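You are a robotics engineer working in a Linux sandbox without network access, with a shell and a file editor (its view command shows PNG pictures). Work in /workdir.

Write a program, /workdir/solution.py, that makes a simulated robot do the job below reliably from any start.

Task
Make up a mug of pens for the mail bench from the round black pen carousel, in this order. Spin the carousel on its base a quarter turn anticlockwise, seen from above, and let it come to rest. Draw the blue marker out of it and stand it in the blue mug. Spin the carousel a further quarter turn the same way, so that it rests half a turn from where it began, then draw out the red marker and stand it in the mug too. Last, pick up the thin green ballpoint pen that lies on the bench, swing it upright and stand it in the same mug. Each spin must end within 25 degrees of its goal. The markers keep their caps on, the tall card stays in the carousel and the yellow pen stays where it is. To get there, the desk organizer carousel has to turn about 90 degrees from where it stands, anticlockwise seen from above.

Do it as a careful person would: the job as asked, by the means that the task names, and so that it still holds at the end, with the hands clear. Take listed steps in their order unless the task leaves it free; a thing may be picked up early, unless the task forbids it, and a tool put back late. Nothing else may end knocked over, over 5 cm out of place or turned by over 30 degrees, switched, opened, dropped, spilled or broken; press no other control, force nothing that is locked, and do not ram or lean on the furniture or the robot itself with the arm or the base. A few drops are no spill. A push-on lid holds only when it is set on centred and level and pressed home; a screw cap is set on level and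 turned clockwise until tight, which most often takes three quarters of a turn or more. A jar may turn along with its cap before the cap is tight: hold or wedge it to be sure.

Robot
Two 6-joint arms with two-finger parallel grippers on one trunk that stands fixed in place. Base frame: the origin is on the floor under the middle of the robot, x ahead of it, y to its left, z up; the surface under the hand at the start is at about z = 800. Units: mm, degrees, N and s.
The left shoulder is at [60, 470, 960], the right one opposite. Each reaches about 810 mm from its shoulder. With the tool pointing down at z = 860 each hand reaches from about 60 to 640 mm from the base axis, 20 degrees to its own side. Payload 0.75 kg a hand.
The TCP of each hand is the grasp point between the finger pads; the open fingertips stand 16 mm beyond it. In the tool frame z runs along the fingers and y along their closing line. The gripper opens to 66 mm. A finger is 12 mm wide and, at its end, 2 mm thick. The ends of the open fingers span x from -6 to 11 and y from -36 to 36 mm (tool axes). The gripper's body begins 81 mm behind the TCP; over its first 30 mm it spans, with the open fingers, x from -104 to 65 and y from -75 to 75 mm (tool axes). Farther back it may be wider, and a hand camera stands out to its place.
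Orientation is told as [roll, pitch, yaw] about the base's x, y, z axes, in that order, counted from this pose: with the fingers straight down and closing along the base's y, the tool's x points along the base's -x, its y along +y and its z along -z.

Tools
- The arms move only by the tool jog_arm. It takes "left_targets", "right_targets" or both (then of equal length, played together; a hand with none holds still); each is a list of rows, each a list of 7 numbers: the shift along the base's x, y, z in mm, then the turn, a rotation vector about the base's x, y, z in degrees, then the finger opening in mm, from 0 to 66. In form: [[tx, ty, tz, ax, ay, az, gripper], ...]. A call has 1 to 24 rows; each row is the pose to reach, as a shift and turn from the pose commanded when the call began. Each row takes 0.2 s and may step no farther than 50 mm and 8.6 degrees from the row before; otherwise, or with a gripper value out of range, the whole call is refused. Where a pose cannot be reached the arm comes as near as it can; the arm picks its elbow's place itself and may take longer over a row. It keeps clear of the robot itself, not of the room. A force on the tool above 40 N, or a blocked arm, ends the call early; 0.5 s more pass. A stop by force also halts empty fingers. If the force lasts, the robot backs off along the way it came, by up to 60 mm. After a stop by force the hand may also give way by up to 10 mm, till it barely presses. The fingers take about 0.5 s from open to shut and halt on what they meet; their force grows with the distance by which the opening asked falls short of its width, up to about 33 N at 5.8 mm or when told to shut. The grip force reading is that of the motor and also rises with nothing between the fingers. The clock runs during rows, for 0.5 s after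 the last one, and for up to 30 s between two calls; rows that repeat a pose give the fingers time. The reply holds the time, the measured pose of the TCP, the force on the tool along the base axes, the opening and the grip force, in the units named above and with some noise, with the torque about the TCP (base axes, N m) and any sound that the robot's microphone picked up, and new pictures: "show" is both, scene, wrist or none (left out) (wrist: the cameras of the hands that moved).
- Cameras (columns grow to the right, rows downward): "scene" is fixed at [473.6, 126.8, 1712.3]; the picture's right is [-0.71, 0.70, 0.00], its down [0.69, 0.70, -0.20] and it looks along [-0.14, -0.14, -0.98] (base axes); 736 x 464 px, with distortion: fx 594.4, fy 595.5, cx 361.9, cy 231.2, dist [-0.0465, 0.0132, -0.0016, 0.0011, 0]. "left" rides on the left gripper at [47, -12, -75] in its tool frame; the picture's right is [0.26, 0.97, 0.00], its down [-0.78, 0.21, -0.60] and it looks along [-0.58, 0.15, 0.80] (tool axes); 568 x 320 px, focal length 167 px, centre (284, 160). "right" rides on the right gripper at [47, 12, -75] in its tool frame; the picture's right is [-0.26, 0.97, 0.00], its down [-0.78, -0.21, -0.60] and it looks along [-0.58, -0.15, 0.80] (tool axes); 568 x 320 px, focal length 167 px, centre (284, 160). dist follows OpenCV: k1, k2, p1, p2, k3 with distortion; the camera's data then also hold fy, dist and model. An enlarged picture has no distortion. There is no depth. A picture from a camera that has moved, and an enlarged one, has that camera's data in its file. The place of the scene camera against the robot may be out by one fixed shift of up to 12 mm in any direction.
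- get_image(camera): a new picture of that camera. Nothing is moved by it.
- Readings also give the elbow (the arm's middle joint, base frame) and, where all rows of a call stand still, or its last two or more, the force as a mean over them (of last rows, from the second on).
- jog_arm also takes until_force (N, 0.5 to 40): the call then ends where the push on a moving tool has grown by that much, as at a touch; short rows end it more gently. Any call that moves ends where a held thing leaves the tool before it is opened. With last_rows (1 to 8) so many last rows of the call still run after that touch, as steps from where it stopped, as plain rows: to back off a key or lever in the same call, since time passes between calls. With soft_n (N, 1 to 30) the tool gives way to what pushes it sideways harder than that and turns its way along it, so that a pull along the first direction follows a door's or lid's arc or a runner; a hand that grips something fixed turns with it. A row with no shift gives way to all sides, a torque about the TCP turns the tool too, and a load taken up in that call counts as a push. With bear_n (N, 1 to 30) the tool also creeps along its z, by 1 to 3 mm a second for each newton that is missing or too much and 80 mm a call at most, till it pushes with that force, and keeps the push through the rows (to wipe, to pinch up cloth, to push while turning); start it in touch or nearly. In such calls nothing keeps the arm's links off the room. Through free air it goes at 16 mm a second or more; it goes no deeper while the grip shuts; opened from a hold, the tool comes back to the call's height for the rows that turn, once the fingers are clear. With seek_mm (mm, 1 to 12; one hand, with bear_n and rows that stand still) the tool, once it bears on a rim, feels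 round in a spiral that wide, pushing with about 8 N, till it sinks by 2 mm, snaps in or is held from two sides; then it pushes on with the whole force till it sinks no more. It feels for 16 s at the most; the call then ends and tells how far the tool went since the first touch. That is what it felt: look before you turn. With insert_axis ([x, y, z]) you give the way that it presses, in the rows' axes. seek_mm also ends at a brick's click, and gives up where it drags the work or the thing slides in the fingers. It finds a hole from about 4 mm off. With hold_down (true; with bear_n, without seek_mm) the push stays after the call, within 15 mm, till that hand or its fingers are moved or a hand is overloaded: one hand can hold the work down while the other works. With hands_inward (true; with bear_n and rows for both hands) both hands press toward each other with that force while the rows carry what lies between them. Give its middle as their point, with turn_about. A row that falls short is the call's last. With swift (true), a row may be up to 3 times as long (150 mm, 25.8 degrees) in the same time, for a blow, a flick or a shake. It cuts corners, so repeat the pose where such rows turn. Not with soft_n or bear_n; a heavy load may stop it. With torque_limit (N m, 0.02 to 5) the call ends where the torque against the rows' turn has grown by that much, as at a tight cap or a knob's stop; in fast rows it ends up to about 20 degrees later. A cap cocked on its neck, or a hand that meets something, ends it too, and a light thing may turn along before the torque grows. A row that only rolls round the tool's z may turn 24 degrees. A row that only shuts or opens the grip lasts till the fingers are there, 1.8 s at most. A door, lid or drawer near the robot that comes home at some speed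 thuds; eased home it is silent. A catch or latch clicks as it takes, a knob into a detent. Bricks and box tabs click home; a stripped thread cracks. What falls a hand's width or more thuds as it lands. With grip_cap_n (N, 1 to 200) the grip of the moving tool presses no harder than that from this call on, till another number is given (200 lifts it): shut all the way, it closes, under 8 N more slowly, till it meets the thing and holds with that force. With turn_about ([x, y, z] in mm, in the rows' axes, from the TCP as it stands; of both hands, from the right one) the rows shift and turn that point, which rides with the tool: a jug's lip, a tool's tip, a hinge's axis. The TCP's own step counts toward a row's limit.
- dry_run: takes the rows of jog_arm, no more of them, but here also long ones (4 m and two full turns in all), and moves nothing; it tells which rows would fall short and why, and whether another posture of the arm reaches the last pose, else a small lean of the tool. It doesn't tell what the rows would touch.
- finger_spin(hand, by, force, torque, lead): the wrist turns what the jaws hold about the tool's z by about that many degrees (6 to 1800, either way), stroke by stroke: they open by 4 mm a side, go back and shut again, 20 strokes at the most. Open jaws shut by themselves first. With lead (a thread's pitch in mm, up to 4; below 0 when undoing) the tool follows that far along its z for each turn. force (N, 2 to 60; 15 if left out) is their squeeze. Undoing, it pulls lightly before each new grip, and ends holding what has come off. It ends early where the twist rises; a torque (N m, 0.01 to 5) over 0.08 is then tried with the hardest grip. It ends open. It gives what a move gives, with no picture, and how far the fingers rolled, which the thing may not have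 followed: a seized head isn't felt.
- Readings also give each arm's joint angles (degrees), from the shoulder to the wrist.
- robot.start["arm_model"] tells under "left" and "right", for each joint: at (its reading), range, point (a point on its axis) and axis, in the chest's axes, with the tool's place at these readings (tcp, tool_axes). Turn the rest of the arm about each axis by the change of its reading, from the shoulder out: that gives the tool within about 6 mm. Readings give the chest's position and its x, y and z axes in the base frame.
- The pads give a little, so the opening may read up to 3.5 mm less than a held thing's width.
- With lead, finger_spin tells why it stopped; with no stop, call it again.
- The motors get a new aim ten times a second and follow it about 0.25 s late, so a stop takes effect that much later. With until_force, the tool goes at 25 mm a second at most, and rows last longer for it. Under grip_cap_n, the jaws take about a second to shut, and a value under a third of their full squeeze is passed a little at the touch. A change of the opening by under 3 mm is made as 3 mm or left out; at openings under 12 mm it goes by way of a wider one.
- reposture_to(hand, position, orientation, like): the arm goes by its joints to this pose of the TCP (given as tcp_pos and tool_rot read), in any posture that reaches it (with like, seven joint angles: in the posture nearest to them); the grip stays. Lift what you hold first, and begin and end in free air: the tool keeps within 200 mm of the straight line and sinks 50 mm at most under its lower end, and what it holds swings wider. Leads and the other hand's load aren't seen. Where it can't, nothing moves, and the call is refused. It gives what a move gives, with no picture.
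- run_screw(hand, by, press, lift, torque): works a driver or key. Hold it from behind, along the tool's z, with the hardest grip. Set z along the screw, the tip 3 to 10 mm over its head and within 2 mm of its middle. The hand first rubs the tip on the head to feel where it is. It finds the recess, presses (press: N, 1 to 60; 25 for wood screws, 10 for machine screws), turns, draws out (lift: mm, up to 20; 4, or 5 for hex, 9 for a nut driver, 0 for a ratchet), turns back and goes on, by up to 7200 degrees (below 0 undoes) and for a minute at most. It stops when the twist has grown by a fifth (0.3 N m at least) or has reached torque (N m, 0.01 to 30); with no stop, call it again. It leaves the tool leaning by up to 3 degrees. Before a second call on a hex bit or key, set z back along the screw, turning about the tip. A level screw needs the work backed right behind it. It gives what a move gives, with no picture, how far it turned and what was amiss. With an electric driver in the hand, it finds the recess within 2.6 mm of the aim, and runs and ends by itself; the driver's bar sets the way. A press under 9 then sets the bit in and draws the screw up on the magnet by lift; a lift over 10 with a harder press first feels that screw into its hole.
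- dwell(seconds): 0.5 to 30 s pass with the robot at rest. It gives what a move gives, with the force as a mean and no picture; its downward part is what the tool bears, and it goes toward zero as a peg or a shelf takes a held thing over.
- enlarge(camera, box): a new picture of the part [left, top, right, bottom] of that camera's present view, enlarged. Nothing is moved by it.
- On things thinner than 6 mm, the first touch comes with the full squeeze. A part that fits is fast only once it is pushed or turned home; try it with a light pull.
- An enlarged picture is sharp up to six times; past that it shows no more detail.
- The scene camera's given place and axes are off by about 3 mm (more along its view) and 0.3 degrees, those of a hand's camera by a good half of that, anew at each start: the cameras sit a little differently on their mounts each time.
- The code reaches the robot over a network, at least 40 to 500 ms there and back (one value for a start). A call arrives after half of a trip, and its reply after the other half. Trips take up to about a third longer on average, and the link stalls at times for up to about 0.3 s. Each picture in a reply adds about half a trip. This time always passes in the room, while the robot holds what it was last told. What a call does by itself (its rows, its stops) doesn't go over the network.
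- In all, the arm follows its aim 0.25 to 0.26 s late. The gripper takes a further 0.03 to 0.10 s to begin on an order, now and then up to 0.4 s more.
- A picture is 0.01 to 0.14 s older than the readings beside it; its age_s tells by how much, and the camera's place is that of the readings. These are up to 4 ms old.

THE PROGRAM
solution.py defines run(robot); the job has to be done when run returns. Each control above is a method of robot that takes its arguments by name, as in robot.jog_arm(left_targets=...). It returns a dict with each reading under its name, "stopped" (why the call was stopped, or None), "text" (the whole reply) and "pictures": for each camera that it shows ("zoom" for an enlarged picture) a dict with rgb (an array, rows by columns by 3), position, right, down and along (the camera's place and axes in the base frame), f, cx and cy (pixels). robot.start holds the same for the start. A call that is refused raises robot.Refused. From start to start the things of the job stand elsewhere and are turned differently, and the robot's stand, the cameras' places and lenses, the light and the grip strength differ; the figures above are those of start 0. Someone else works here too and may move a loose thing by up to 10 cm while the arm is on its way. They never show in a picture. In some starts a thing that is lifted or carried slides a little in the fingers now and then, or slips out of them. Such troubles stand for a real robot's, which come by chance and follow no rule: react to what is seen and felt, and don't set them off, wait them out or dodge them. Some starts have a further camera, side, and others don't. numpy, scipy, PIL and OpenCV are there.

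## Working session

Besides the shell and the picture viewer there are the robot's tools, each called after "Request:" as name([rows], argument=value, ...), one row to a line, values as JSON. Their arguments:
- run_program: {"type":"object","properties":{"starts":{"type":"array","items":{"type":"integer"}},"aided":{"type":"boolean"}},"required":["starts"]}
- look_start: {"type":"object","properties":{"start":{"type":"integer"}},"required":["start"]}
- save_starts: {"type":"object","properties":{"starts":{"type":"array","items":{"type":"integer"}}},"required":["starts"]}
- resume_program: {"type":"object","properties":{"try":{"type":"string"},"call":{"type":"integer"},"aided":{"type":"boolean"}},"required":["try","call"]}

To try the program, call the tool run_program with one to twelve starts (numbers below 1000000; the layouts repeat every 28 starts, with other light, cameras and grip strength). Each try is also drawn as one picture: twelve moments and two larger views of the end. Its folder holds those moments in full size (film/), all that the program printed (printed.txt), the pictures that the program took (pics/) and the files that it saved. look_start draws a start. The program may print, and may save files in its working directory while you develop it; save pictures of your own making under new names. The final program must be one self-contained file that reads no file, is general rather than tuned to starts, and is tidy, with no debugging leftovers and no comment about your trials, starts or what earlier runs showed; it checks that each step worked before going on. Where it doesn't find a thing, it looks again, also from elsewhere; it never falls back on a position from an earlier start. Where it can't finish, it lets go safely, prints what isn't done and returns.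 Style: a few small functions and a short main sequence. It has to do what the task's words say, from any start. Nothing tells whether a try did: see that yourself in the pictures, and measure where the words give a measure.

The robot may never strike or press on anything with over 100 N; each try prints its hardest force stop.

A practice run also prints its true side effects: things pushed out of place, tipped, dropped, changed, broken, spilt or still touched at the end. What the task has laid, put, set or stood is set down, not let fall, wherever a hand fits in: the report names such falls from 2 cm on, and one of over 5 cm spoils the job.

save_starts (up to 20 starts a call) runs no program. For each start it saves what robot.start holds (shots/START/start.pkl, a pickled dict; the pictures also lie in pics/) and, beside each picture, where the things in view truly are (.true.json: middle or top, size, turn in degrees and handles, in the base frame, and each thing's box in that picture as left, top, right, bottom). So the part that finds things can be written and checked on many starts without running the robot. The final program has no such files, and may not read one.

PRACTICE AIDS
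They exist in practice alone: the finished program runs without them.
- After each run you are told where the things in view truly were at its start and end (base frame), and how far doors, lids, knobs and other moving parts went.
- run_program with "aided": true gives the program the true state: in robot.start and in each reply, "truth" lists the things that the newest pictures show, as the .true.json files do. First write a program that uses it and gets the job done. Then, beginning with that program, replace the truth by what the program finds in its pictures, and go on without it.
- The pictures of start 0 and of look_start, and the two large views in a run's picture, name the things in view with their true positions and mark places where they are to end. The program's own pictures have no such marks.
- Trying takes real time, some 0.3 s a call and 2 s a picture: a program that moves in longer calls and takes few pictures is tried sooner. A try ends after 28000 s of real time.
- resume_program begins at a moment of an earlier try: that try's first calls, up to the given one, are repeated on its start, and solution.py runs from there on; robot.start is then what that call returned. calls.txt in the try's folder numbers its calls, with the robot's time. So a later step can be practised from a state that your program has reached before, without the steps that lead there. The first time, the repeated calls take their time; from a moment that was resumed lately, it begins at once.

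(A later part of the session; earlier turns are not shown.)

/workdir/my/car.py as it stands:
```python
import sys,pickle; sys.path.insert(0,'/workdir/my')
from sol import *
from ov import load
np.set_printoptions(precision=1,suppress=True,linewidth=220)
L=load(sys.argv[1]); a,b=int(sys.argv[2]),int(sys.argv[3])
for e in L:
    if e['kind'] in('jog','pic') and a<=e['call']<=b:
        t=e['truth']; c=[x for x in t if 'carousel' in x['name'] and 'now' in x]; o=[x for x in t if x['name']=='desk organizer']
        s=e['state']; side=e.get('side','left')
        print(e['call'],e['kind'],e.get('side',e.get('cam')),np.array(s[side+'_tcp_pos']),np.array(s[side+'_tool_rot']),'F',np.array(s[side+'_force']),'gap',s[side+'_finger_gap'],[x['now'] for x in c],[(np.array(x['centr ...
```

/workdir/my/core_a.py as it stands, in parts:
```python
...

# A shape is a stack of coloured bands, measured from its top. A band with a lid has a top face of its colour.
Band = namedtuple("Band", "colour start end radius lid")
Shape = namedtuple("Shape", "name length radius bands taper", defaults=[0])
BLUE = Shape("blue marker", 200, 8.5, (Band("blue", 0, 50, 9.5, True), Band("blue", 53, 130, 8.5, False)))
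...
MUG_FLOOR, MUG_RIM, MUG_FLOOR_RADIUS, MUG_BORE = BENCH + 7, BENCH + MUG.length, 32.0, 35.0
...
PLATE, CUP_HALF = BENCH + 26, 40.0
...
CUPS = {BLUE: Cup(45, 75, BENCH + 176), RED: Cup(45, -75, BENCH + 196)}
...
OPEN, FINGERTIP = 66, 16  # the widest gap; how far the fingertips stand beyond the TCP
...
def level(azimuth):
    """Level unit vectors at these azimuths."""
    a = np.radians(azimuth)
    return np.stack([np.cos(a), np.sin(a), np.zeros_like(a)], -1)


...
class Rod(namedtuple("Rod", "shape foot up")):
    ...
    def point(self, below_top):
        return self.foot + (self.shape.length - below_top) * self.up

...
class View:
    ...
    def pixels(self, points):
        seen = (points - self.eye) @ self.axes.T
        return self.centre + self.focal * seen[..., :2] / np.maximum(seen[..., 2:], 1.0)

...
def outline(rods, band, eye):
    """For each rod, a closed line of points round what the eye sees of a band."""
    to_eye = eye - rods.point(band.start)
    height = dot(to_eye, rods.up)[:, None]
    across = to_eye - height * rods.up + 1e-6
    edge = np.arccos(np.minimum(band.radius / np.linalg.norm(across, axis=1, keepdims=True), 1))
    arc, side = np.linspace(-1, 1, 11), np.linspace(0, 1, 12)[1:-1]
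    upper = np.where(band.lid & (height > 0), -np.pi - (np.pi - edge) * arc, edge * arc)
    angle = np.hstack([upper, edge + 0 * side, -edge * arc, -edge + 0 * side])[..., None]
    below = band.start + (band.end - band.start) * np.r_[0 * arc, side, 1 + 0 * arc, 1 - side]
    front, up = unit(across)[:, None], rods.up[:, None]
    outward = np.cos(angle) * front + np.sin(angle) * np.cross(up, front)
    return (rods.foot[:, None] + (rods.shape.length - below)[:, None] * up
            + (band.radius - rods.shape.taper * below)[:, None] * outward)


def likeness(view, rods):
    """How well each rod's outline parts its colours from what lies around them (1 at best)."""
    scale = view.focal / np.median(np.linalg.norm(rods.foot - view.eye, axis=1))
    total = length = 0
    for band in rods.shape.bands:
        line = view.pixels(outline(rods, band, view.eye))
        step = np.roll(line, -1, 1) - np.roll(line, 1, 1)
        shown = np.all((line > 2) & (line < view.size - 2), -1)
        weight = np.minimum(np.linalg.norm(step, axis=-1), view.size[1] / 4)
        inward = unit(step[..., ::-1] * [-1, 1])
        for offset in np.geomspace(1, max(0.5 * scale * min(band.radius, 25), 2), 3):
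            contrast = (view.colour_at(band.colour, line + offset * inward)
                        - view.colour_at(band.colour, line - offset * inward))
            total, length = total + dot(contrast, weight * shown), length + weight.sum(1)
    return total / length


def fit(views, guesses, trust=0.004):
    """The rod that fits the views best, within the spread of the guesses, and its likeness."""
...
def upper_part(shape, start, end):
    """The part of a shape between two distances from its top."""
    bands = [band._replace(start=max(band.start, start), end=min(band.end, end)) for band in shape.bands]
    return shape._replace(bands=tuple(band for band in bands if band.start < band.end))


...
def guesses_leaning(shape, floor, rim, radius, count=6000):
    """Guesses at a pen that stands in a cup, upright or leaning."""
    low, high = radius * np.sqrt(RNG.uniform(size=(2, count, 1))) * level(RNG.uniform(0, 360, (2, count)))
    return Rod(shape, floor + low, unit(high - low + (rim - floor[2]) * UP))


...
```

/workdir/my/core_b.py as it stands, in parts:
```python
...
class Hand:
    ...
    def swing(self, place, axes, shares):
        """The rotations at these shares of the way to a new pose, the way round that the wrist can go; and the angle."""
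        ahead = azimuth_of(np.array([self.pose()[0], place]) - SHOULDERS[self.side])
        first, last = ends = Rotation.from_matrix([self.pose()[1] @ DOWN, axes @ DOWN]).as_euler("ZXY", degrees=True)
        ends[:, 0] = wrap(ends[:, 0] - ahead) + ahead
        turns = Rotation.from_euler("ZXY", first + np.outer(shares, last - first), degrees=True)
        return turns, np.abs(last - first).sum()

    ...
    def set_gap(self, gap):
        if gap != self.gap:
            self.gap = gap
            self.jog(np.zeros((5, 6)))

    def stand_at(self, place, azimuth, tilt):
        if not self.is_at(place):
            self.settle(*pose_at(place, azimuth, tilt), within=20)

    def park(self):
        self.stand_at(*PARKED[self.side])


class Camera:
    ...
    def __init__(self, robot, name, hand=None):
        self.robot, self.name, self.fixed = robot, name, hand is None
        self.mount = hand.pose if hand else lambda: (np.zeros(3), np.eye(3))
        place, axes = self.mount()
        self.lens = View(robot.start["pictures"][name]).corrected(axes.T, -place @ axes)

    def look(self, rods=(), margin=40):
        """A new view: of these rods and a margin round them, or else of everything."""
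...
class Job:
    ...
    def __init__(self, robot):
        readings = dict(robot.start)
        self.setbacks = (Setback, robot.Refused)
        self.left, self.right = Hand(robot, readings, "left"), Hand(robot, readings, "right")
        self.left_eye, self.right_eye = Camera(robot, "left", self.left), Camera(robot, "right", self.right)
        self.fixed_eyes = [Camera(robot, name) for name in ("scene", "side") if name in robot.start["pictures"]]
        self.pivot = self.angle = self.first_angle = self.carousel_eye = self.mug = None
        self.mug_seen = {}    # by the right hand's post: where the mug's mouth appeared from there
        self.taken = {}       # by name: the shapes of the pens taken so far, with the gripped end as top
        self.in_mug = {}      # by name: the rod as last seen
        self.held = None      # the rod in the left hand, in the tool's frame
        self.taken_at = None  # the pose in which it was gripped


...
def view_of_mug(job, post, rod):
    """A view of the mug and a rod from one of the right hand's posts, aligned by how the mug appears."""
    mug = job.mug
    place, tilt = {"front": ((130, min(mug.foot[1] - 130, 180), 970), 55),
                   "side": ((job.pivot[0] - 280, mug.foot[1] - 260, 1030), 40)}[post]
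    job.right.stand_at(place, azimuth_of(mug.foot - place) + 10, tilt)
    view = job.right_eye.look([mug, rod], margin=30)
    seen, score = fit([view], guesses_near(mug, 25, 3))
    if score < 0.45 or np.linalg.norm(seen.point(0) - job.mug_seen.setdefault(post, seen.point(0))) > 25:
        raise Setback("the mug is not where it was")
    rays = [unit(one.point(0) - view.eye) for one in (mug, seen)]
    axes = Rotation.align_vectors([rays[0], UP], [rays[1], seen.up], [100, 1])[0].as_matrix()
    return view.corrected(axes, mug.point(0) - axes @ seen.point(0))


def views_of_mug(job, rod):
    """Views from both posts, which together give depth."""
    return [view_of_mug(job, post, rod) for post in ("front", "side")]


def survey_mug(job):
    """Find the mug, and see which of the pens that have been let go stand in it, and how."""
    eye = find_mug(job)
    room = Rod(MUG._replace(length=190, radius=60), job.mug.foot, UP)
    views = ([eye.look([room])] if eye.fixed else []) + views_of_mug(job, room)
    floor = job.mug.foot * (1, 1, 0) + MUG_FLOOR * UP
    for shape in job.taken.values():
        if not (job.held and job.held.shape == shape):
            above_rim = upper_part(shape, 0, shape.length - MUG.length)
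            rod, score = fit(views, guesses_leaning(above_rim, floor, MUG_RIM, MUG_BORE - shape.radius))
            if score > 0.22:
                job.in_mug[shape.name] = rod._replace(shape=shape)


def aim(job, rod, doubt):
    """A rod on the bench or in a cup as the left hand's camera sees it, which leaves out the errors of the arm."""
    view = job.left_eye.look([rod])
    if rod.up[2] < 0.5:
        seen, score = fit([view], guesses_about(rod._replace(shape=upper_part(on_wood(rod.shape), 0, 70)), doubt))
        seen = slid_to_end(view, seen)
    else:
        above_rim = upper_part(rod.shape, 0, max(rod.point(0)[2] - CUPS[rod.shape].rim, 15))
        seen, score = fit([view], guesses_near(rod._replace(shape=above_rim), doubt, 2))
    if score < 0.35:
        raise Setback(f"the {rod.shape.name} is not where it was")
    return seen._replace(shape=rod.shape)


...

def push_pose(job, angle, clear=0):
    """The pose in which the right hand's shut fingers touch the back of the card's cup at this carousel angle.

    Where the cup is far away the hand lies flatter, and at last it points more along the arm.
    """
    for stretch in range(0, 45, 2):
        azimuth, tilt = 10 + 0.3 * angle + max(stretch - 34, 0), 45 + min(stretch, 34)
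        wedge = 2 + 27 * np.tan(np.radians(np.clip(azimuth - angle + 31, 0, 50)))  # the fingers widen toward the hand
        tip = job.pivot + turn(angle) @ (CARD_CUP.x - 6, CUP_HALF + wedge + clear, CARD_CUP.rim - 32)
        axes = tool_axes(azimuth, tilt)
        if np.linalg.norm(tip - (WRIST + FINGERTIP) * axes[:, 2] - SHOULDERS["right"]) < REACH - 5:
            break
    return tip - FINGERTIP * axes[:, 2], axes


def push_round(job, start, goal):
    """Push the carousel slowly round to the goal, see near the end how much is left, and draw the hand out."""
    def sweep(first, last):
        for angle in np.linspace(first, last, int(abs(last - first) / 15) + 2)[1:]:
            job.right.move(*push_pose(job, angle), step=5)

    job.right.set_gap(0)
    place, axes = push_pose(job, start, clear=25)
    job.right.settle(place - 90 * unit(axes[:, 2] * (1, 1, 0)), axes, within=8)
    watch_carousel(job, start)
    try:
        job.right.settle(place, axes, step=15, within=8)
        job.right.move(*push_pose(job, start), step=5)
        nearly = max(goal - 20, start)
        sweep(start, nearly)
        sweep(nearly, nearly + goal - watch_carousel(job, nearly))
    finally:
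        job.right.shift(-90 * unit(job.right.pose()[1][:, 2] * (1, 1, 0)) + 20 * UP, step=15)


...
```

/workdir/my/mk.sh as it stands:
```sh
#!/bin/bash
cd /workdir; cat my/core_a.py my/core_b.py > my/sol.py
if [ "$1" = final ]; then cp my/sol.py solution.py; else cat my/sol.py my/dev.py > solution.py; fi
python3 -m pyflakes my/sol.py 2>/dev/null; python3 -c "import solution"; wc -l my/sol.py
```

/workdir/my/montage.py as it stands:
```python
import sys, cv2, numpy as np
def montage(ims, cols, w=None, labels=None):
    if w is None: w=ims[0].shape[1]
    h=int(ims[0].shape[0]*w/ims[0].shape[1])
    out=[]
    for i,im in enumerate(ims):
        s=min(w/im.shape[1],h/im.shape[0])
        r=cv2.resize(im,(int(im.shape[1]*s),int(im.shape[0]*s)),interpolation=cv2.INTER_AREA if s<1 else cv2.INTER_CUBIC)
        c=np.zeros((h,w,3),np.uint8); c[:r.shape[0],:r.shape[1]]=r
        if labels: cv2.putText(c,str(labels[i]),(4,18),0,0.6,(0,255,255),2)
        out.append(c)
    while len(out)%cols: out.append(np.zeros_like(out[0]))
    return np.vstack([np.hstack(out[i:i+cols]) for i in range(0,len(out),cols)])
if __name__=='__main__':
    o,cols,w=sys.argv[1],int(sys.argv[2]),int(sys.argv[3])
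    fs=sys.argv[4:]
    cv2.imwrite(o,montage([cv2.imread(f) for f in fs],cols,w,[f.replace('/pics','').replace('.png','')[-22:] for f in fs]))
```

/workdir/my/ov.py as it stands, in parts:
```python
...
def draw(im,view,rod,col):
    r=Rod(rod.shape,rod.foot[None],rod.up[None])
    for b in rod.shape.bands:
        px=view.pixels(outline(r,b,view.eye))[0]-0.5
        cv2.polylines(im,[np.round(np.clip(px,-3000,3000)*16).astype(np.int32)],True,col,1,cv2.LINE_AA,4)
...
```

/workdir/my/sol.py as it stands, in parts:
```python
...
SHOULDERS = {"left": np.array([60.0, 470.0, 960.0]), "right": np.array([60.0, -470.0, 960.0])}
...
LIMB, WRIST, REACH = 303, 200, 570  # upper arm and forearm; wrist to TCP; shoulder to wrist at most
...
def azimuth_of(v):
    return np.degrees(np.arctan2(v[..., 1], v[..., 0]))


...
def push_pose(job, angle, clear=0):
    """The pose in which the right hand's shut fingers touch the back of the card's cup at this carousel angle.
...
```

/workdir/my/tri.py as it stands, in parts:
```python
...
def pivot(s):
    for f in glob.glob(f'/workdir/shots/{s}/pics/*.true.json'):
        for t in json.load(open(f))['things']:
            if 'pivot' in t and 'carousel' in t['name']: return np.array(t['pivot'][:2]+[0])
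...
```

```bash
cd /workdir; cat > /tmp/p.py <<'E'
import sys; sys.path.insert(0,'/workdir/my')
from sol import *
import types
for piv in [(530,-30),(580,-30),(530,20),(530,-80),(580,20),(590,30)]:
    job=types.SimpleNamespace(pivot=np.array([*piv,0.]))
    out=''
    for a in (0,14,28,42,90,150,165,180):
        p,ax=push_pose(job,a); d=lambda p,ax:np.linalg.norm(p-WRIST*ax[:,2]-SHOULDERS['right'])
        out+=f" | {a}: t{np.degrees(np.arccos(-ax[2,2])):.0f} a{azimuth_of(ax[:,2]):.0f} {d(p,ax):.0f}"
        if a==0: out+=f" (clear {d(p+(0,25,0),ax):.0f}; now {d(*push_pose(job,0,25)):.0f} a{azimuth_of(push_pose(job,0,25)[1][:,2]):.0f})"
    print(piv,out)
E
python3 /tmp/p.py; for s in 014_start16 015_start25 015_start44 014_start18 015_start26; do echo $s; OMP_NUM_THREADS=1 python3 my/car.py $s 8 15 | grep jog; done
```

```text
(530, -30)  | 0: t53 a10 564 (clear 585; now 565 a10) | 14: t45 a14 550 | 28: t45 a18 520 | 42: t45 a23 496 | 90: t45 a37 468 | 150: t45 a55 531 | 165: t45 a60 554 | 180: t51 a64 560
(580, -30)  | 0: t63 a10 564 (clear 585; now 563 a10) | 14: t49 a14 562 | 28: t45 a18 545 | 42: t45 a23 523 | 90: t45 a37 502 | 150: t47 a55 565 | 165: t57 a60 561 | 180: t67 a64 564
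(530, 20)  | 0: t79 a10 564 (clear 587; now 565 a20) | 14: t57 a14 562 | 28: t45 a18 560 | 42: t45 a23 535 | 90: t45 a37 500 | 150: t45 a55 556 | 165: t51 a60 560 | 180: t59 a64 562
(530, -80)  | 0: t45 a10 543 (clear 563; now 563 a10) | 14: t45 a14 510 | 28: t45 a18 482 | 42: t45 a23 460 | 90: t45 a37 440 | 150: t45 a55 509 | 165: t45 a60 534 | 180: t45 a64 557
(580, 20)  | 0: t79 a20 563 (clear 585; now 585 a20) | 14: t67 a14 562 | 28: t53 a18 561 | 42: t45 a23 560 | 90: t45 a37 532 | 150: t55 a55 563 | 165: t65 a60 563 | 180: t79 a74 590
(590, 30)  | 0: t79 a20 577 (clear 598; now 598 a20) | 14: t73 a14 565 | 28: t57 a18 564 | 42: t49 a23 561 | 90: t45 a37 545 | 150: t61 a55 560 | 165: t71 a60 564 | 180: t79 a74 604
014_start16
8 jog right [ 420.3   93.7 1019.3] [ -3.4 -78.8  13. ] F [ -6.7 -22.8   0.3] gap 0.0 [0.0] [(array([580.,  20., 810.]), 90.0)]
10 jog right [ 489.   112.5 1023.5] [ -1.3 -79.2  11.2] F [-2.8 -5.3  3.5] gap 0.0 [0.0] [(array([580.,  20., 810.]), 90.0)]
11 jog right [ 494.5  111.1 1023.1] [ -1.  -79.   11.2] F [-2.6 -2.7  4.4] gap 0.0 [0.0] [(array([580.,  20., 810.]), 90.0)]
12 jog right [ 494.8  110.9 1023.1] [ -0.9 -79.   11.2] F [-2.2 -1.8  3.2] gap 0.0 [0.0] [(array([580.,  20., 810.]), 90.0)]
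13 jog right [ 496.1  110.5 1023.4] [ -0.7 -79.   11. ] F [-2.1 -0.9  3.2] gap 0.0 [0.0] [(array([580.,  20., 810.]), 90.0)]
14 jog right [504.8  88.3 997.2] [ -7.8 -77.6  17.1] F [ 8.4 17.3 -4.8] gap 0.0 [0.0] [(array([580.,  20., 810.]), 90.0)]
15 jog right [ 492.    62.6 1029.9] [  1.3 -71.1  11.8] F [11.3 26.  -2.2] gap 0.0 [4.5] [(array([580.,  20., 810.]), 90.0)]
015_start25
8 jog right [ 409.2   69.9 1017.8] [ -1.8 -79.1  23.1] F [ -4.2 -17.    1.7] gap 0.0 [0.0] [(array([580.,  20., 810.]), 90.0)]
9 jog right [ 406.7   82.1 1025.4] [ -2.1 -79.2  22.9] F [ -4.6 -17.7  -0.2] gap 0.0 [0.0] [(array([580.,  20., 810.]), 90.0)]
11 jog right [ 490.3  113.9 1022.2] [  0.3 -79.1  20.3] F [-11.7 -21.8   0.8] gap 0.0 [0.0] [(array([580.,  20., 810.]), 90.0)]
12 jog right [492.9  91.7 997.8] [ -6.7 -77.2  24.2] F [11.8 26.2 -4.3] gap 0.0 [0.9] [(array([580.,  20., 810.]), 90.0)]
13 jog right [ 485.7   54.7 1030.1] [ -0.8 -62.9  15. ] F [ 1.4  4.1 -7.6] gap 0.0 [18.5] [(array([580.,  19., 810.]), 90.0)]
14 jog right [ 482.9   29.2 1036.5] [  0.7 -51.2  18.2] F [ 3.7  7.2 -4.8] gap 0.0 [30.2] [(array([580.,  19., 810.]), 90.0)]
15 jog right [ 487.9    4.6 1036.6] [  0.7 -44.9  22.6] F [ 5.1  8.3 -3.6] gap 0.0 [45.7] [(array([580.,  19., 810.]), 90.0)]
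015_start44
8 jog right [ 413.    81.2 1015.6] [ -3.4 -78.5  23.1] F [ -5.4 -17.5   1.5] gap 0.0 [0.0] [(array([580.,  20., 810.]), 90.0)]
9 jog right [ 413.9   85.3 1026.1] [  0.8 -79.2  19. ] F [ -6.1 -18.8   0.2] gap 0.0 [0.0] [(array([580.,  20., 810.]), 90.0)]
11 jog right [ 496.4  115.9 1022.7] [ -0.8 -79.1  20.4] F [-12.3 -23.7   0.5] gap 0.0 [0.0] [(array([580.,  20., 810.]), 90.0)]
12 jog right [ 499.7   94.5 1000.3] [ -7.4 -77.4  26.7] F [12.1 26.5 -2.9] gap 0.0 [0.0] [(array([580.,  20., 810.]), 90.0)]
13 jog right [ 486.8   60.4 1029.5] [  0.4 -67.3  13.7] F [ 2.9  7.1 -6.1] gap 0.0 [4.2] [(array([580.,  20., 810.]), 90.0)]
14 jog right [ 481.7   33.4 1033.4] [  0.5 -52.7  17.2] F [ 3.9  8.4 -4.8] gap 0.0 [20.1] [(array([580.,  20., 810.]), 90.0)]
15 jog right [ 488.2    8.5 1036.8] [  0.6 -45.3  21.5] F [14.3 22.8  2.5] gap 0.0 [36.2] [(array([580.,  20., 810.]), 90.0)]
014_start18
8 jog right [ 415.8   40.7 1016.1] [ -3.6 -79.   13.3] F [ -5.  -17.5   2.5] gap 0.0 [0.0] [(array([580., -30., 810.]), 90.0)]
9 jog right [ 416.1   43.  1021. ] [ -1.6 -79.2  11.3] F [ -4.5 -14.9  -1.1] gap 0.0 [0.0] [(array([580., -30., 810.]), 90.0)]
11 jog right [ 502.2   58.7 1031.8] [  3.  -79.4   6.6] F [-11.7 -22.    0.1] gap 0.0 [0.0] [(array([580., -30., 810.]), 90.0)]
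12 jog right [ 506.5   37.4 1002.5] [ -3.2 -63.5  12.8] F [10.6 19.6 -2.7] gap 0.0 [0.4] [(array([580., -30., 810.]), 90.0)]
13 jog right [ 496.     6.9 1029.9] [ -0.9 -50.4  14. ] F [ 3.1  6.  -7. ] gap 0.0 [12.7] [(array([580., -30., 810.]), 90.0)]
14 jog right [ 492.8  -18.5 1039.7] [  1.  -44.9  16.8] F [14.2 22.6  3.2] gap 0.0 [27.3] [(array([580., -30., 810.]), 90.0)]
15 jog right [ 493.6  -44.1 1035.9] [  0.6 -44.8  21.8] F [14.2 19.2  2.9] gap 0.0 [43.1] [(array([580., -30., 810.]), 90.0)]
015_start26
8 jog right [ 363.3   79.7 1015.3] [ -4.5 -78.8  24.3] F [ -4.4 -19.4   0.5] gap 0.0 [0.0] [(array([530.,  20., 810.]), 90.0)]
9 jog right [ 364.2   83.  1024.2] [ -0.2 -79.3  20. ] F [ -3.4 -19.1  -0.3] gap 0.0 [0.0] [(array([530.,  20., 810.]), 90.0)]
11 jog right [ 446.6  114.1 1025.6] [  1.3 -78.8  18.3] F [-11.4 -24.2  -0.2] gap 0.0 [0.0] [(array([530.,  20., 810.]), 90.0)]
12 jog right [ 449.5   84.6 1022.9] [ -1.2 -79.1  11.3] F [ 5.7 11.2  2.6] gap 0.0 [8.4] [(array([530.,  20., 810.]), 90.0)]
13 jog right [ 435.3   57.8 1004.5] [ -4.1 -55.5  16.9] F [-1.  -1.3 -9.9] gap 0.0 [20.6] [(array([530.,  20., 810.]), 90.0)]
14 jog right [ 436.3   33.4 1036.8] [  0.7 -44.7  16.6] F [-2.1 -1.6 -9.1] gap 0.0 [31.6] [(array([530.,  20., 810.]), 90.0)]
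15 jog right [ 436.4    5.3 1041.6] [  1.5 -45.   21. ] F [11.2 23.6  3.5] gap 0.0 [46.6] [(array([530.,  20., 810.]), 90.0)]
```

```bash
cd /workdir; cp my/core_a.py my/core_a_v2.py; cp my/core_b.py my/core_b_v2.py; python3 - <<'E'
def sub(path, pairs):
    s=open(path).read()
    for a,b in pairs:
        assert s.count(a)==1,(s.count(a),a)
        s=s.replace(a,b)
    open(path,'w').write(s)
sub('my/core_a.py',[
('''# A shape is a stack of coloured bands, measured from its top. A band with a lid has a top face of its colour.
Band = namedtuple("Band", "colour start end radius lid")
''','''# A shape is a stack of coloured bands, measured from its top. A band with a lid has a top face of its colour,
# and one that is cut has no lower edge.
Band = namedtuple("Band", "colour start end radius lid cut", defaults=[False])
'''),
('''    """For each rod, a closed line of points round what the eye sees of a band."""
''','''    """For each rod, a closed line of points round what the eye sees of a band; and which of them lie on an edge."""
'''),
('''    return (rods.foot[:, None] + (rods.shape.length - below)[:, None] * up
            + (band.radius - rods.shape.taper * below)[:, None] * outward)
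''','''    middles = rods.foot[:, None] + (rods.shape.length - below)[:, None] * up
    return middles + (band.radius - rods.shape.taper * below)[:, None] * outward, below < band.end + 0.1 - band.cut / 5
'''),
('''        line = view.pixels(outline(rods, band, view.eye))
''','''        points, on_edge = outline(rods, band, view.eye)
        line = view.pixels(points)
'''),
('''        weight = np.minimum(np.linalg.norm(step, axis=-1), view.size[1] / 4)
''','''        weight = np.minimum(np.linalg.norm(step, axis=-1), view.size[1] / 4) * on_edge
'''),
('''    bands = [band._replace(start=max(band.start, start), end=min(band.end, end)) for band in shape.bands]
''','''    bands = [band._replace(start=max(band.start, start), end=min(band.end, end), cut=end < band.end)
             for band in shape.bands]
'''),
])
sub('my/core_a.py',[
('''    below = band.start + (band.end - band.start) * np.r_[0 * arc, side, 1 + 0 * arc, 1 - side]
''','''    share = np.r_[0 * arc, side, 1 + 0 * arc, 1 - side]
    below = band.start + (band.end - band.start) * share
'''),
("below < band.end + 0.1 - band.cut / 5","(share < 1) | (not band.cut)"),
])
sub('my/core_b.py',[
('''        """The rotations at these shares of the way to a new pose, the way round that the wrist can go; and the angle."""
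''','''        """The rotations at these shares of the way to a pose, the way round that the wrist can go; and the angle."""
'''),
('''        self.robot, self.name, self.fixed = robot, name, hand is None
''','''        self.robot, self.name, self.hand, self.fixed = robot, name, hand, hand is None
'''),
('''by the right hand's post: where''','''by a hand's post: where'''),
('''    """A view of the mug and a rod from one of the right hand's posts, aligned by how the mug appears."""
    mug = job.mug
    place, tilt = {"front": ((130, min(mug.foot[1] - 130, 180), 970), 55),
                   "side": ((job.pivot[0] - 280, mug.foot[1] - 260, 1030), 40)}[post]
    job.right.stand_at(place, azimuth_of(mug.foot - place) + 10, tilt)
    view = job.right_eye.look([mug, rod], margin=30)
''','''    """A view of the mug and a rod from one of the hands' posts, aligned by how the mug appears."""
    mug, (x, y, _) = job.mug, job.mug.foot
    eye, place, aside, tilt = {"front": (job.right_eye, (130, min(y - 130, 180), 970), 10, 55),
                               "right": (job.right_eye, (job.pivot[0] - 280, y - 260, 1030), 10, 40),
                               "left": (job.left_eye, (x - 110, y + 190, 1100), -10, 20)}[post]
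    eye.hand.set_gap(OPEN)
    eye.hand.stand_at(place, azimuth_of(mug.foot - place) + aside, tilt)
    view = eye.look([mug, rod], margin=30)
'''),
('''    """Views from both posts, which together give depth."""
    return [view_of_mug(job, post, rod) for post in ("front", "side")]
''','''    """Views from both of the right hand's posts, which together give depth."""
    return [view_of_mug(job, post, rod) for post in ("front", "right")]
'''),
('''            rod, score = fit(views, guesses_leaning(above_rim, floor, MUG_RIM, MUG_BORE - shape.radius))
            if score > 0.22:
''','''            guesses = guesses_leaning(above_rim, floor, MUG_RIM, MUG_BORE - shape.radius)
            rod, score = fit(views, guesses)
            if score < 0.3 and not job.held:  # the pens may hide each other from most sides
                fits = [fit([view], guesses) for view in (*views, view_of_mug(job, "left", room))]
                rod, score = max(fits, key=lambda one: one[1])
                job.left.park()
            if score > 0.3:
'''),
('''        above_rim = upper_part(rod.shape, 0, max(rod.point(0)[2] - CUPS[rod.shape].rim, 15))
''','''        above_rim = upper_part(rod.shape, 0, rod.shape.length - (CUPS[rod.shape].rim + 6 - PLATE) / rod.up[2])
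'''),
('''def push_pose(job, angle, clear=0):''','''def push_pose(job, angle):'''),
('''CUP_HALF + wedge + clear, ''','''CUP_HALF + wedge, '''),
('''    place, axes = push_pose(job, start, clear=25)
''','''    place, axes = push_pose(job, start)
    place += 25 * level(start + 90)
'''),
])
sub('my/ov.py',[("px=view.pixels(outline(r,b,view.eye))[0]-0.5","px=view.pixels(outline(r,b,view.eye)[0])[0]-0.5")])
E
my/mk.sh; awk 'length>120' my/sol.py
```

```text
910 my/sol.py
```

```bash
cd /workdir; python3 - <<'E'
s=open('my/core_b.py').read()
a='''        above_rim = upper_part(rod.shape, 0, rod.shape.length - (CUPS[rod.shape].rim + 6 - PLATE) / rod.up[2])
'''
b='''        hidden = (CUPS[rod.shape].rim + 6 - PLATE) / rod.up[2]
        above_rim = upper_part(rod.shape, 0, max(rod.shape.length - hidden, 12))
'''
assert a in s
open('my/core_b.py','w').write(s.replace(a,b))
E
my/mk.sh; awk 'length>120' my/sol.py
```

```text
911 my/sol.py
```

Request:
run_program(starts=[27,43,47,21,1003,20417,301288,777001,5150,64123,912345,480022], aided=true)

```text
start 27: the program ran to its end; ended at 389 s after 258 calls; force stops 0; side effects: none; picture: runs/016_start27/film.png
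truly, at the start (base frame, mm): desk organizer carousel middle [558.0, 19.0, 900.0], turned to 0.0 degrees (shut 0.0, open 360.0); marker pen middle [590.0, 110.0, 914.0], turned -180.0 degrees; marker pen middle [560.0, -70.0, 914.0], turned -180.0 degrees; ballpoint pen middle [287.0, 181.0, 805.0], turned 75.0 degrees; rate chart middle [499.0, 20.0, 999.0], turned 90.0 degrees; ballpoint pen middle [297.0, -55.0, 805.0], turned -180.0 degrees; marker cap middle [560.0, -70.0, 1001.0], turned -180.0 degrees; marker cap middle [590.0, 110.0, 1001.0], turned -180.0 degrees; mug middle [435.0, 369.0, 847.0], turned 103.0 degrees; desk organizer middle [530.0, 20.0, 810.0], turned 90.0 degrees; parcel middle [600.0, -240.0, 830.0], turned -94.0 degrees; mail bench middle drawer middle [441.0, 50.0, 675.0], slid to 0.0 (shut 0.0, open 357.0)
truly, at the end (base frame, mm): desk organizer carousel middle [502.0, 21.0, 900.0], turned to 178.7 degrees (shut 0.0, open 360.0); marker pen middle [458.0, 357.0, 886.0], turned -29.0 degrees; marker pen middle [461.0, 340.0, 890.0], turned 85.0 degrees; ballpoint pen middle [446.0, 368.0, 871.0], turned -164.0 degrees; marker cap middle [502.0, 370.0, 960.0], turned -29.0 degrees; marker cap middle [497.0, 349.0, 969.0], turned 85.0 degrees; envelope middle [370.0, -450.0, 801.0], turned 90.0 degrees; mug middle [435.0, 369.0, 847.0], turned 103.0 degrees; envelope middle [370.0, 650.0, 801.0], turned 90.0 degrees; weighing dish middle [390.0, -650.0, 821.0], turned 90.0 degrees; parcel middle [610.0, -420.0, 835.0], turned -84.0 degrees
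truly, parts that move: desk organizer carousel turns from 0 (shut) to 360 (open) degrees: 0 at the start, 0 to 178.7 on the way, 178.7 at the end; mail bench middle drawer slides from 0 (shut) to 357 (open) mm: 0 at the start, 0 to 0 on the way, 0 at the end; postage meter ink cover turns from 0 (shut) to 100 (open) degrees: -0 at the start, -0 to -0 on the way, -0 at the end; postage meter start key slides from 0 (shut) to 3 (open) mm: -0 at the start, -0 to -0 on the way, -0 at the end; postage meter zero key slides from 0 (shut) to 3 (open) mm: -0 at the start, -0 to -0 on the way, -0 at the end; mail bench left drawer slides from 0 (shut) to 357 (open) mm: 0 at the start, 0 to 0 on the way, 0 at the end
urvey_mug    left  green pen   s=0.41 foot [413.5 366.8 807. ] up% [ -2.5 -19.6  98. ] | mid err [-34.3 -15.    4.6] foot err [-65.1 -10.6  -2.8] true yaw,tilt,z [-164.   61.  807.] az -97
  [253] survey_mug    left  green pen   s=0.38 foot [437.4 397.1 807. ] up% [-16.7 -53.7  82.7] | mid err [-20.3  -8.5  -6.1] foot err [-41.2  19.8  -2.8] true yaw,tilt,z [-164.   61.  807.] az -107
  [253] survey_mug    left  green pen   s=0.88 foot [439.6 341.9 807. ] up% [31.1 24.4 91.8] | mid err [15.4 -9.   0.3] foot err [ 26.2 -16.7  -2.8] true yaw,tilt,z [-164.   61.  807.] az 38
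  [256] find          scene carousel    s=0.60 foot [527.9  19.1 800. ] up% [  0.   0. 100.] 
  [257] find          scene carousel    s=0.58 foot [527.   19.9 800. ] up% [  0.   0. 100.] 
  [258] angle 179 true [178.7]
Done: the carousel is half a turn round, and both markers and the green pen stand in the mug.

start 43: the program ran to its end; ended at 388 s after 253 calls; force stops 0; side effects: none; picture: runs/016_start43/film.png
truly, at the start (base frame, mm): desk organizer carousel middle [558.0, -81.0, 900.0], turned to 0.0 degrees (shut 0.0, open 360.0); marker pen middle [590.0, 10.0, 914.0], turned 180.0 degrees; mug top [450.0, 130.0, 807.0], turned 90.0 degrees; marker pen middle [560.0, -170.0, 914.0], turned 180.0 degrees; ballpoint pen middle [331.0, 165.0, 805.0], turned 131.0 degrees; rate chart middle [499.0, -80.0, 999.0], turned 90.0 degrees; ballpoint pen middle [297.0, -155.0, 805.0], turned -180.0 degrees; mug middle [450.0, 148.0, 847.0], turned 90.0 degrees; marker cap middle [560.0, -170.0, 1001.0], turned 180.0 degrees; marker cap middle [590.0, 10.0, 1001.0], turned 180.0 degrees; desk organizer middle [530.0, -80.0, 810.0], turned 90.0 degrees
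truly, at the end (base frame, mm): desk organizer carousel middle [502.0, -81.0, 900.0], turned to 184.1 degrees (shut 0.0, open 360.0); marker pen middle [470.0, 135.0, 887.0], turned -31.0 degrees; mug top [450.0, 132.0, 807.0], turned 94.0 degrees; marker pen middle [466.0, 152.0, 893.0], turned 117.0 degrees; ballpoint pen middle [447.0, 145.0, 875.0], turned 17.0 degrees; envelope middle [370.0, 550.0, 801.0], turned 90.0 degrees; envelope middle [370.0, -550.0, 801.0], turned 90.0 degrees; ballpoint pen middle [297.0, -155.0, 805.0], turned -180.0 degrees; marker cap middle [491.0, 165.0, 975.0], turned 117.0 degrees; parcel middle [600.0, -340.0, 830.0], turned -94.0 degrees; marker cap middle [512.0, 153.0, 961.0], turned -31.0 degrees
truly, parts that move: desk organizer carousel turns from 0 (shut) to 360 (open) degrees: 0 at the start, 0 to 184.1 on the way, 184.1 at the end; mail bench middle drawer slides from 0 (shut) to 357 (open) mm: 0 at the start, 0 to 0 on the way, 0 at the end; postage meter clear key slides from 0 (shut) to 3 (open) mm: -0 at the start, -0 to -0 on the way, -0 at the end; postage meter zero key slides from 0 (shut) to 3 (open) mm: -0 at the start, -0 to -0 on the way, -0 at the end; postage meter ink cover turns from 0 (shut) to 100 (open) degrees: -0 at the start, -0 to -0 on the way, -0 at the end; postage meter start key slides from 0 (shut) to 3 (open) mm: -0 at the start, -0 to -0 on the way, -0 at the end; mail bench left drawer slides from 0 (shut) to 357 (open) mm: 0 at the start, 0 to 0 on the way, 0 at the end
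.5 773.8] up% [ 8.1 11.8 99. ] | foot err [  2.   -3.5 -26.2] top err [  9.7   7.7 -27.2]
  [249] survey_mug    right blue marker s=0.47 foot [429.5 111.8 807. ] up% [44.4 17.1 87.9] | foot err [ 2.  -5.  -5.1] top err [ -5.7 -12.2   0.6]
  [249] survey_mug    right red marker  s=0.56 foot [438.2 129.2 807. ] up% [27.7 14.1 95. ] | foot err [-2.4 -9.6 -2.8] top err [ -4.6 -11.3  -1.9]
  [249] survey_mug    right green pen   s=0.70 foot [419.1 126.6 807. ] up% [32.  10.8 94.1] | mid err [ -5.5 -10.8  -2.1] foot err [ -6.1 -11.7  -1.8] true yaw,tilt,z [ 17.  71. 807.] az 19
  [251] find          scene carousel    s=0.67 foot [517.6 -84.2 800. ] up% [  0.   0. 100.] 
  [252] find          scene carousel    s=0.69 foot [518.1 -86.1 800. ] up% [  0.   0. 100.] 
  [253] angle 188 true [184.1]
Done: the carousel is half a turn round, and both markers and the green pen stand in the mug.

start 47: the program ran to its end; ended at 448 s after 235 calls; force stops 0; side effects: none; picture: runs/016_start47/film.png
truly, at the start (base frame, mm): desk organizer carousel middle [608.0, -31.0, 900.0], turned to 0.0 degrees (shut 0.0, open 360.0); marker pen middle [640.0, 60.0, 914.0], turned -180.0 degrees; mug top [441.0, 273.0, 807.0], turned -98.0 degrees; marker pen middle [610.0, -120.0, 914.0], turned -180.0 degrees; ballpoint pen middle [311.0, 54.0, 805.0], turned -82.0 degrees; mug middle [438.0, 255.0, 847.0], turned -98.0 degrees; ballpoint pen middle [347.0, -105.0, 805.0], turned -180.0 degrees; rate chart middle [549.0, -30.0, 999.0], turned 90.0 degrees; marker cap middle [640.0, 60.0, 1001.0], turned -180.0 degrees; marker cap middle [610.0, -120.0, 1001.0], turned -180.0 degrees; desk organizer middle [580.0, -30.0, 810.0], turned 90.0 degrees; clipped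 report middle [640.0, 310.0, 801.0], turned -180.0 degrees; mail bench middle drawer middle [491.0, 0.0, 675.0], slid to 0.0 (shut 0.0, open 357.0); parcel middle [650.0, -290.0, 830.0], turned -94.0 degrees; envelope middle [420.0, -500.0, 801.0], turned 90.0 degrees
truly, at the end (base frame, mm): desk organizer carousel middle [553.0, -23.0, 900.0], turned to 167.2 degrees (shut 0.0, open 360.0); marker pen middle [461.0, 276.0, 886.0], turned -21.0 degrees; mug top [441.0, 273.0, 807.0], turned -98.0 degrees; marker pen middle [455.0, 292.0, 889.0], turned 28.0 degrees; ballpoint pen middle [455.0, 261.0, 871.0], turned -165.0 degrees; marker cap middle [494.0, 302.0, 966.0], turned 28.0 degrees; marker cap middle [505.0, 288.0, 960.0], turned -21.0 degrees; envelope middle [420.0, -500.0, 801.0], turned 90.0 degrees; envelope middle [420.0, 600.0, 801.0], turned 90.0 degrees; mug middle [438.0, 255.0, 847.0], turned -98.0 degrees; ballpoint pen middle [347.0, -105.0, 805.0], turned -180.0 degrees
truly, parts that move: desk organizer carousel turns from 0 (shut) to 360 (open) degrees: 0 at the start, 0 to 167.2 on the way, 167.2 at the end; mail bench middle drawer slides from 0 (shut) to 357 (open) mm: 0 at the start, 0 to 0 on the way, 0 at the end; mail bench left drawer slides from 0 (shut) to 357 (open) mm: 0 at the start, 0 to 0 on the way, 0 at the end; postage meter ink cover turns from 0 (shut) to 100 (open) degrees: -0 at the start, -0 to -0 on the way, -0 at the end; postage meter start key slides from 0 (shut) to 3 (open) mm: -0 at the start, -0 to -0 on the way, -0 at the end; postage meter zero key slides from 0 (shut) to 3 (open) mm: -0 at the start, -0 to -0 on the way, -0 at the end; postage meter clear key slides from 0 (shut) to 3 (open) mm: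 -0 at the start, -0 to -0 on the way, -0 at the end
ene carousel    s=0.44 foot [581.2 -36.1 800. ] up% [  0.   0. 100.] 
  [219] find          scene carousel    s=0.28 foot [581.2 -35.6 800. ] up% [  0.   0. 100.] 
  [220] angle 164 true [167.2]
  [220] t=420.2 >push_round
  [223] watch_carousel scene carousel    s=0.35 foot [581.4 -37.  800. ] up% [  0.   0. 100.] | foot err [ 1.4 -7.   0. ] top err [ 1.4 -7.   0. ]
  [223] angle 172 true [167.2]
  [227] watch_carousel scene carousel    s=0.34 foot [581.4 -37.  800. ] up% [  0.   0. 100.] | foot err [ 1.4 -7.   0. ] top err [ 1.4 -7.   0. ]
  [227] angle 164 true [167.2]
  [233] find          scene carousel    s=0.44 foot [581.5 -36.1 800. ] up% [  0.   0. 100.] 
  [234] find          scene carousel    s=0.28 foot [581.1 -35.8 800. ] up% [  0.   0. 100.] 
  [235] angle 172 true [167.2]
Done: the carousel is half a turn round, and both markers and the green pen stand in the mug.

start 21: the program ran to its end; ended at 391 s after 244 calls; force stops 0; side effects: none; picture: runs/016_start21/film.png
truly, at the start (base frame, mm): desk organizer carousel middle [558.0, -31.0, 900.0], turned to 0.0 degrees (shut 0.0, open 360.0); marker pen middle [590.0, 60.0, 914.0], turned -180.0 degrees; mug top [405.0, 208.0, 807.0], turned -179.0 degrees; marker pen middle [560.0, -120.0, 914.0], turned -180.0 degrees; ballpoint pen middle [291.0, 96.0, 805.0], turned 49.0 degrees; weighing dish middle [390.0, -700.0, 821.0], turned 90.0 degrees; mug middle [387.0, 208.0, 847.0], turned -179.0 degrees; open mailing carton middle [390.0, -880.0, 835.0], turned -90.0 degrees; rate chart middle [499.0, -30.0, 999.0], turned 90.0 degrees; marker cap middle [590.0, 60.0, 1001.0], turned -180.0 degrees; envelope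 middle [370.0, -500.0, 801.0], turned 90.0 degrees; seed packet middle [600.0, -750.0, 801.0], turned -94.0 degrees; seed packet middle [600.0, -660.0, 801.0], turned -90.0 degrees; seed packet middle [600.0, -840.0, 801.0], turned -86.0 degrees; ballpoint pen middle [297.0, -105.0, 805.0], turned -180.0 degrees; marker cap middle [560.0, -120.0, 1001.0], turned -180.0 degrees
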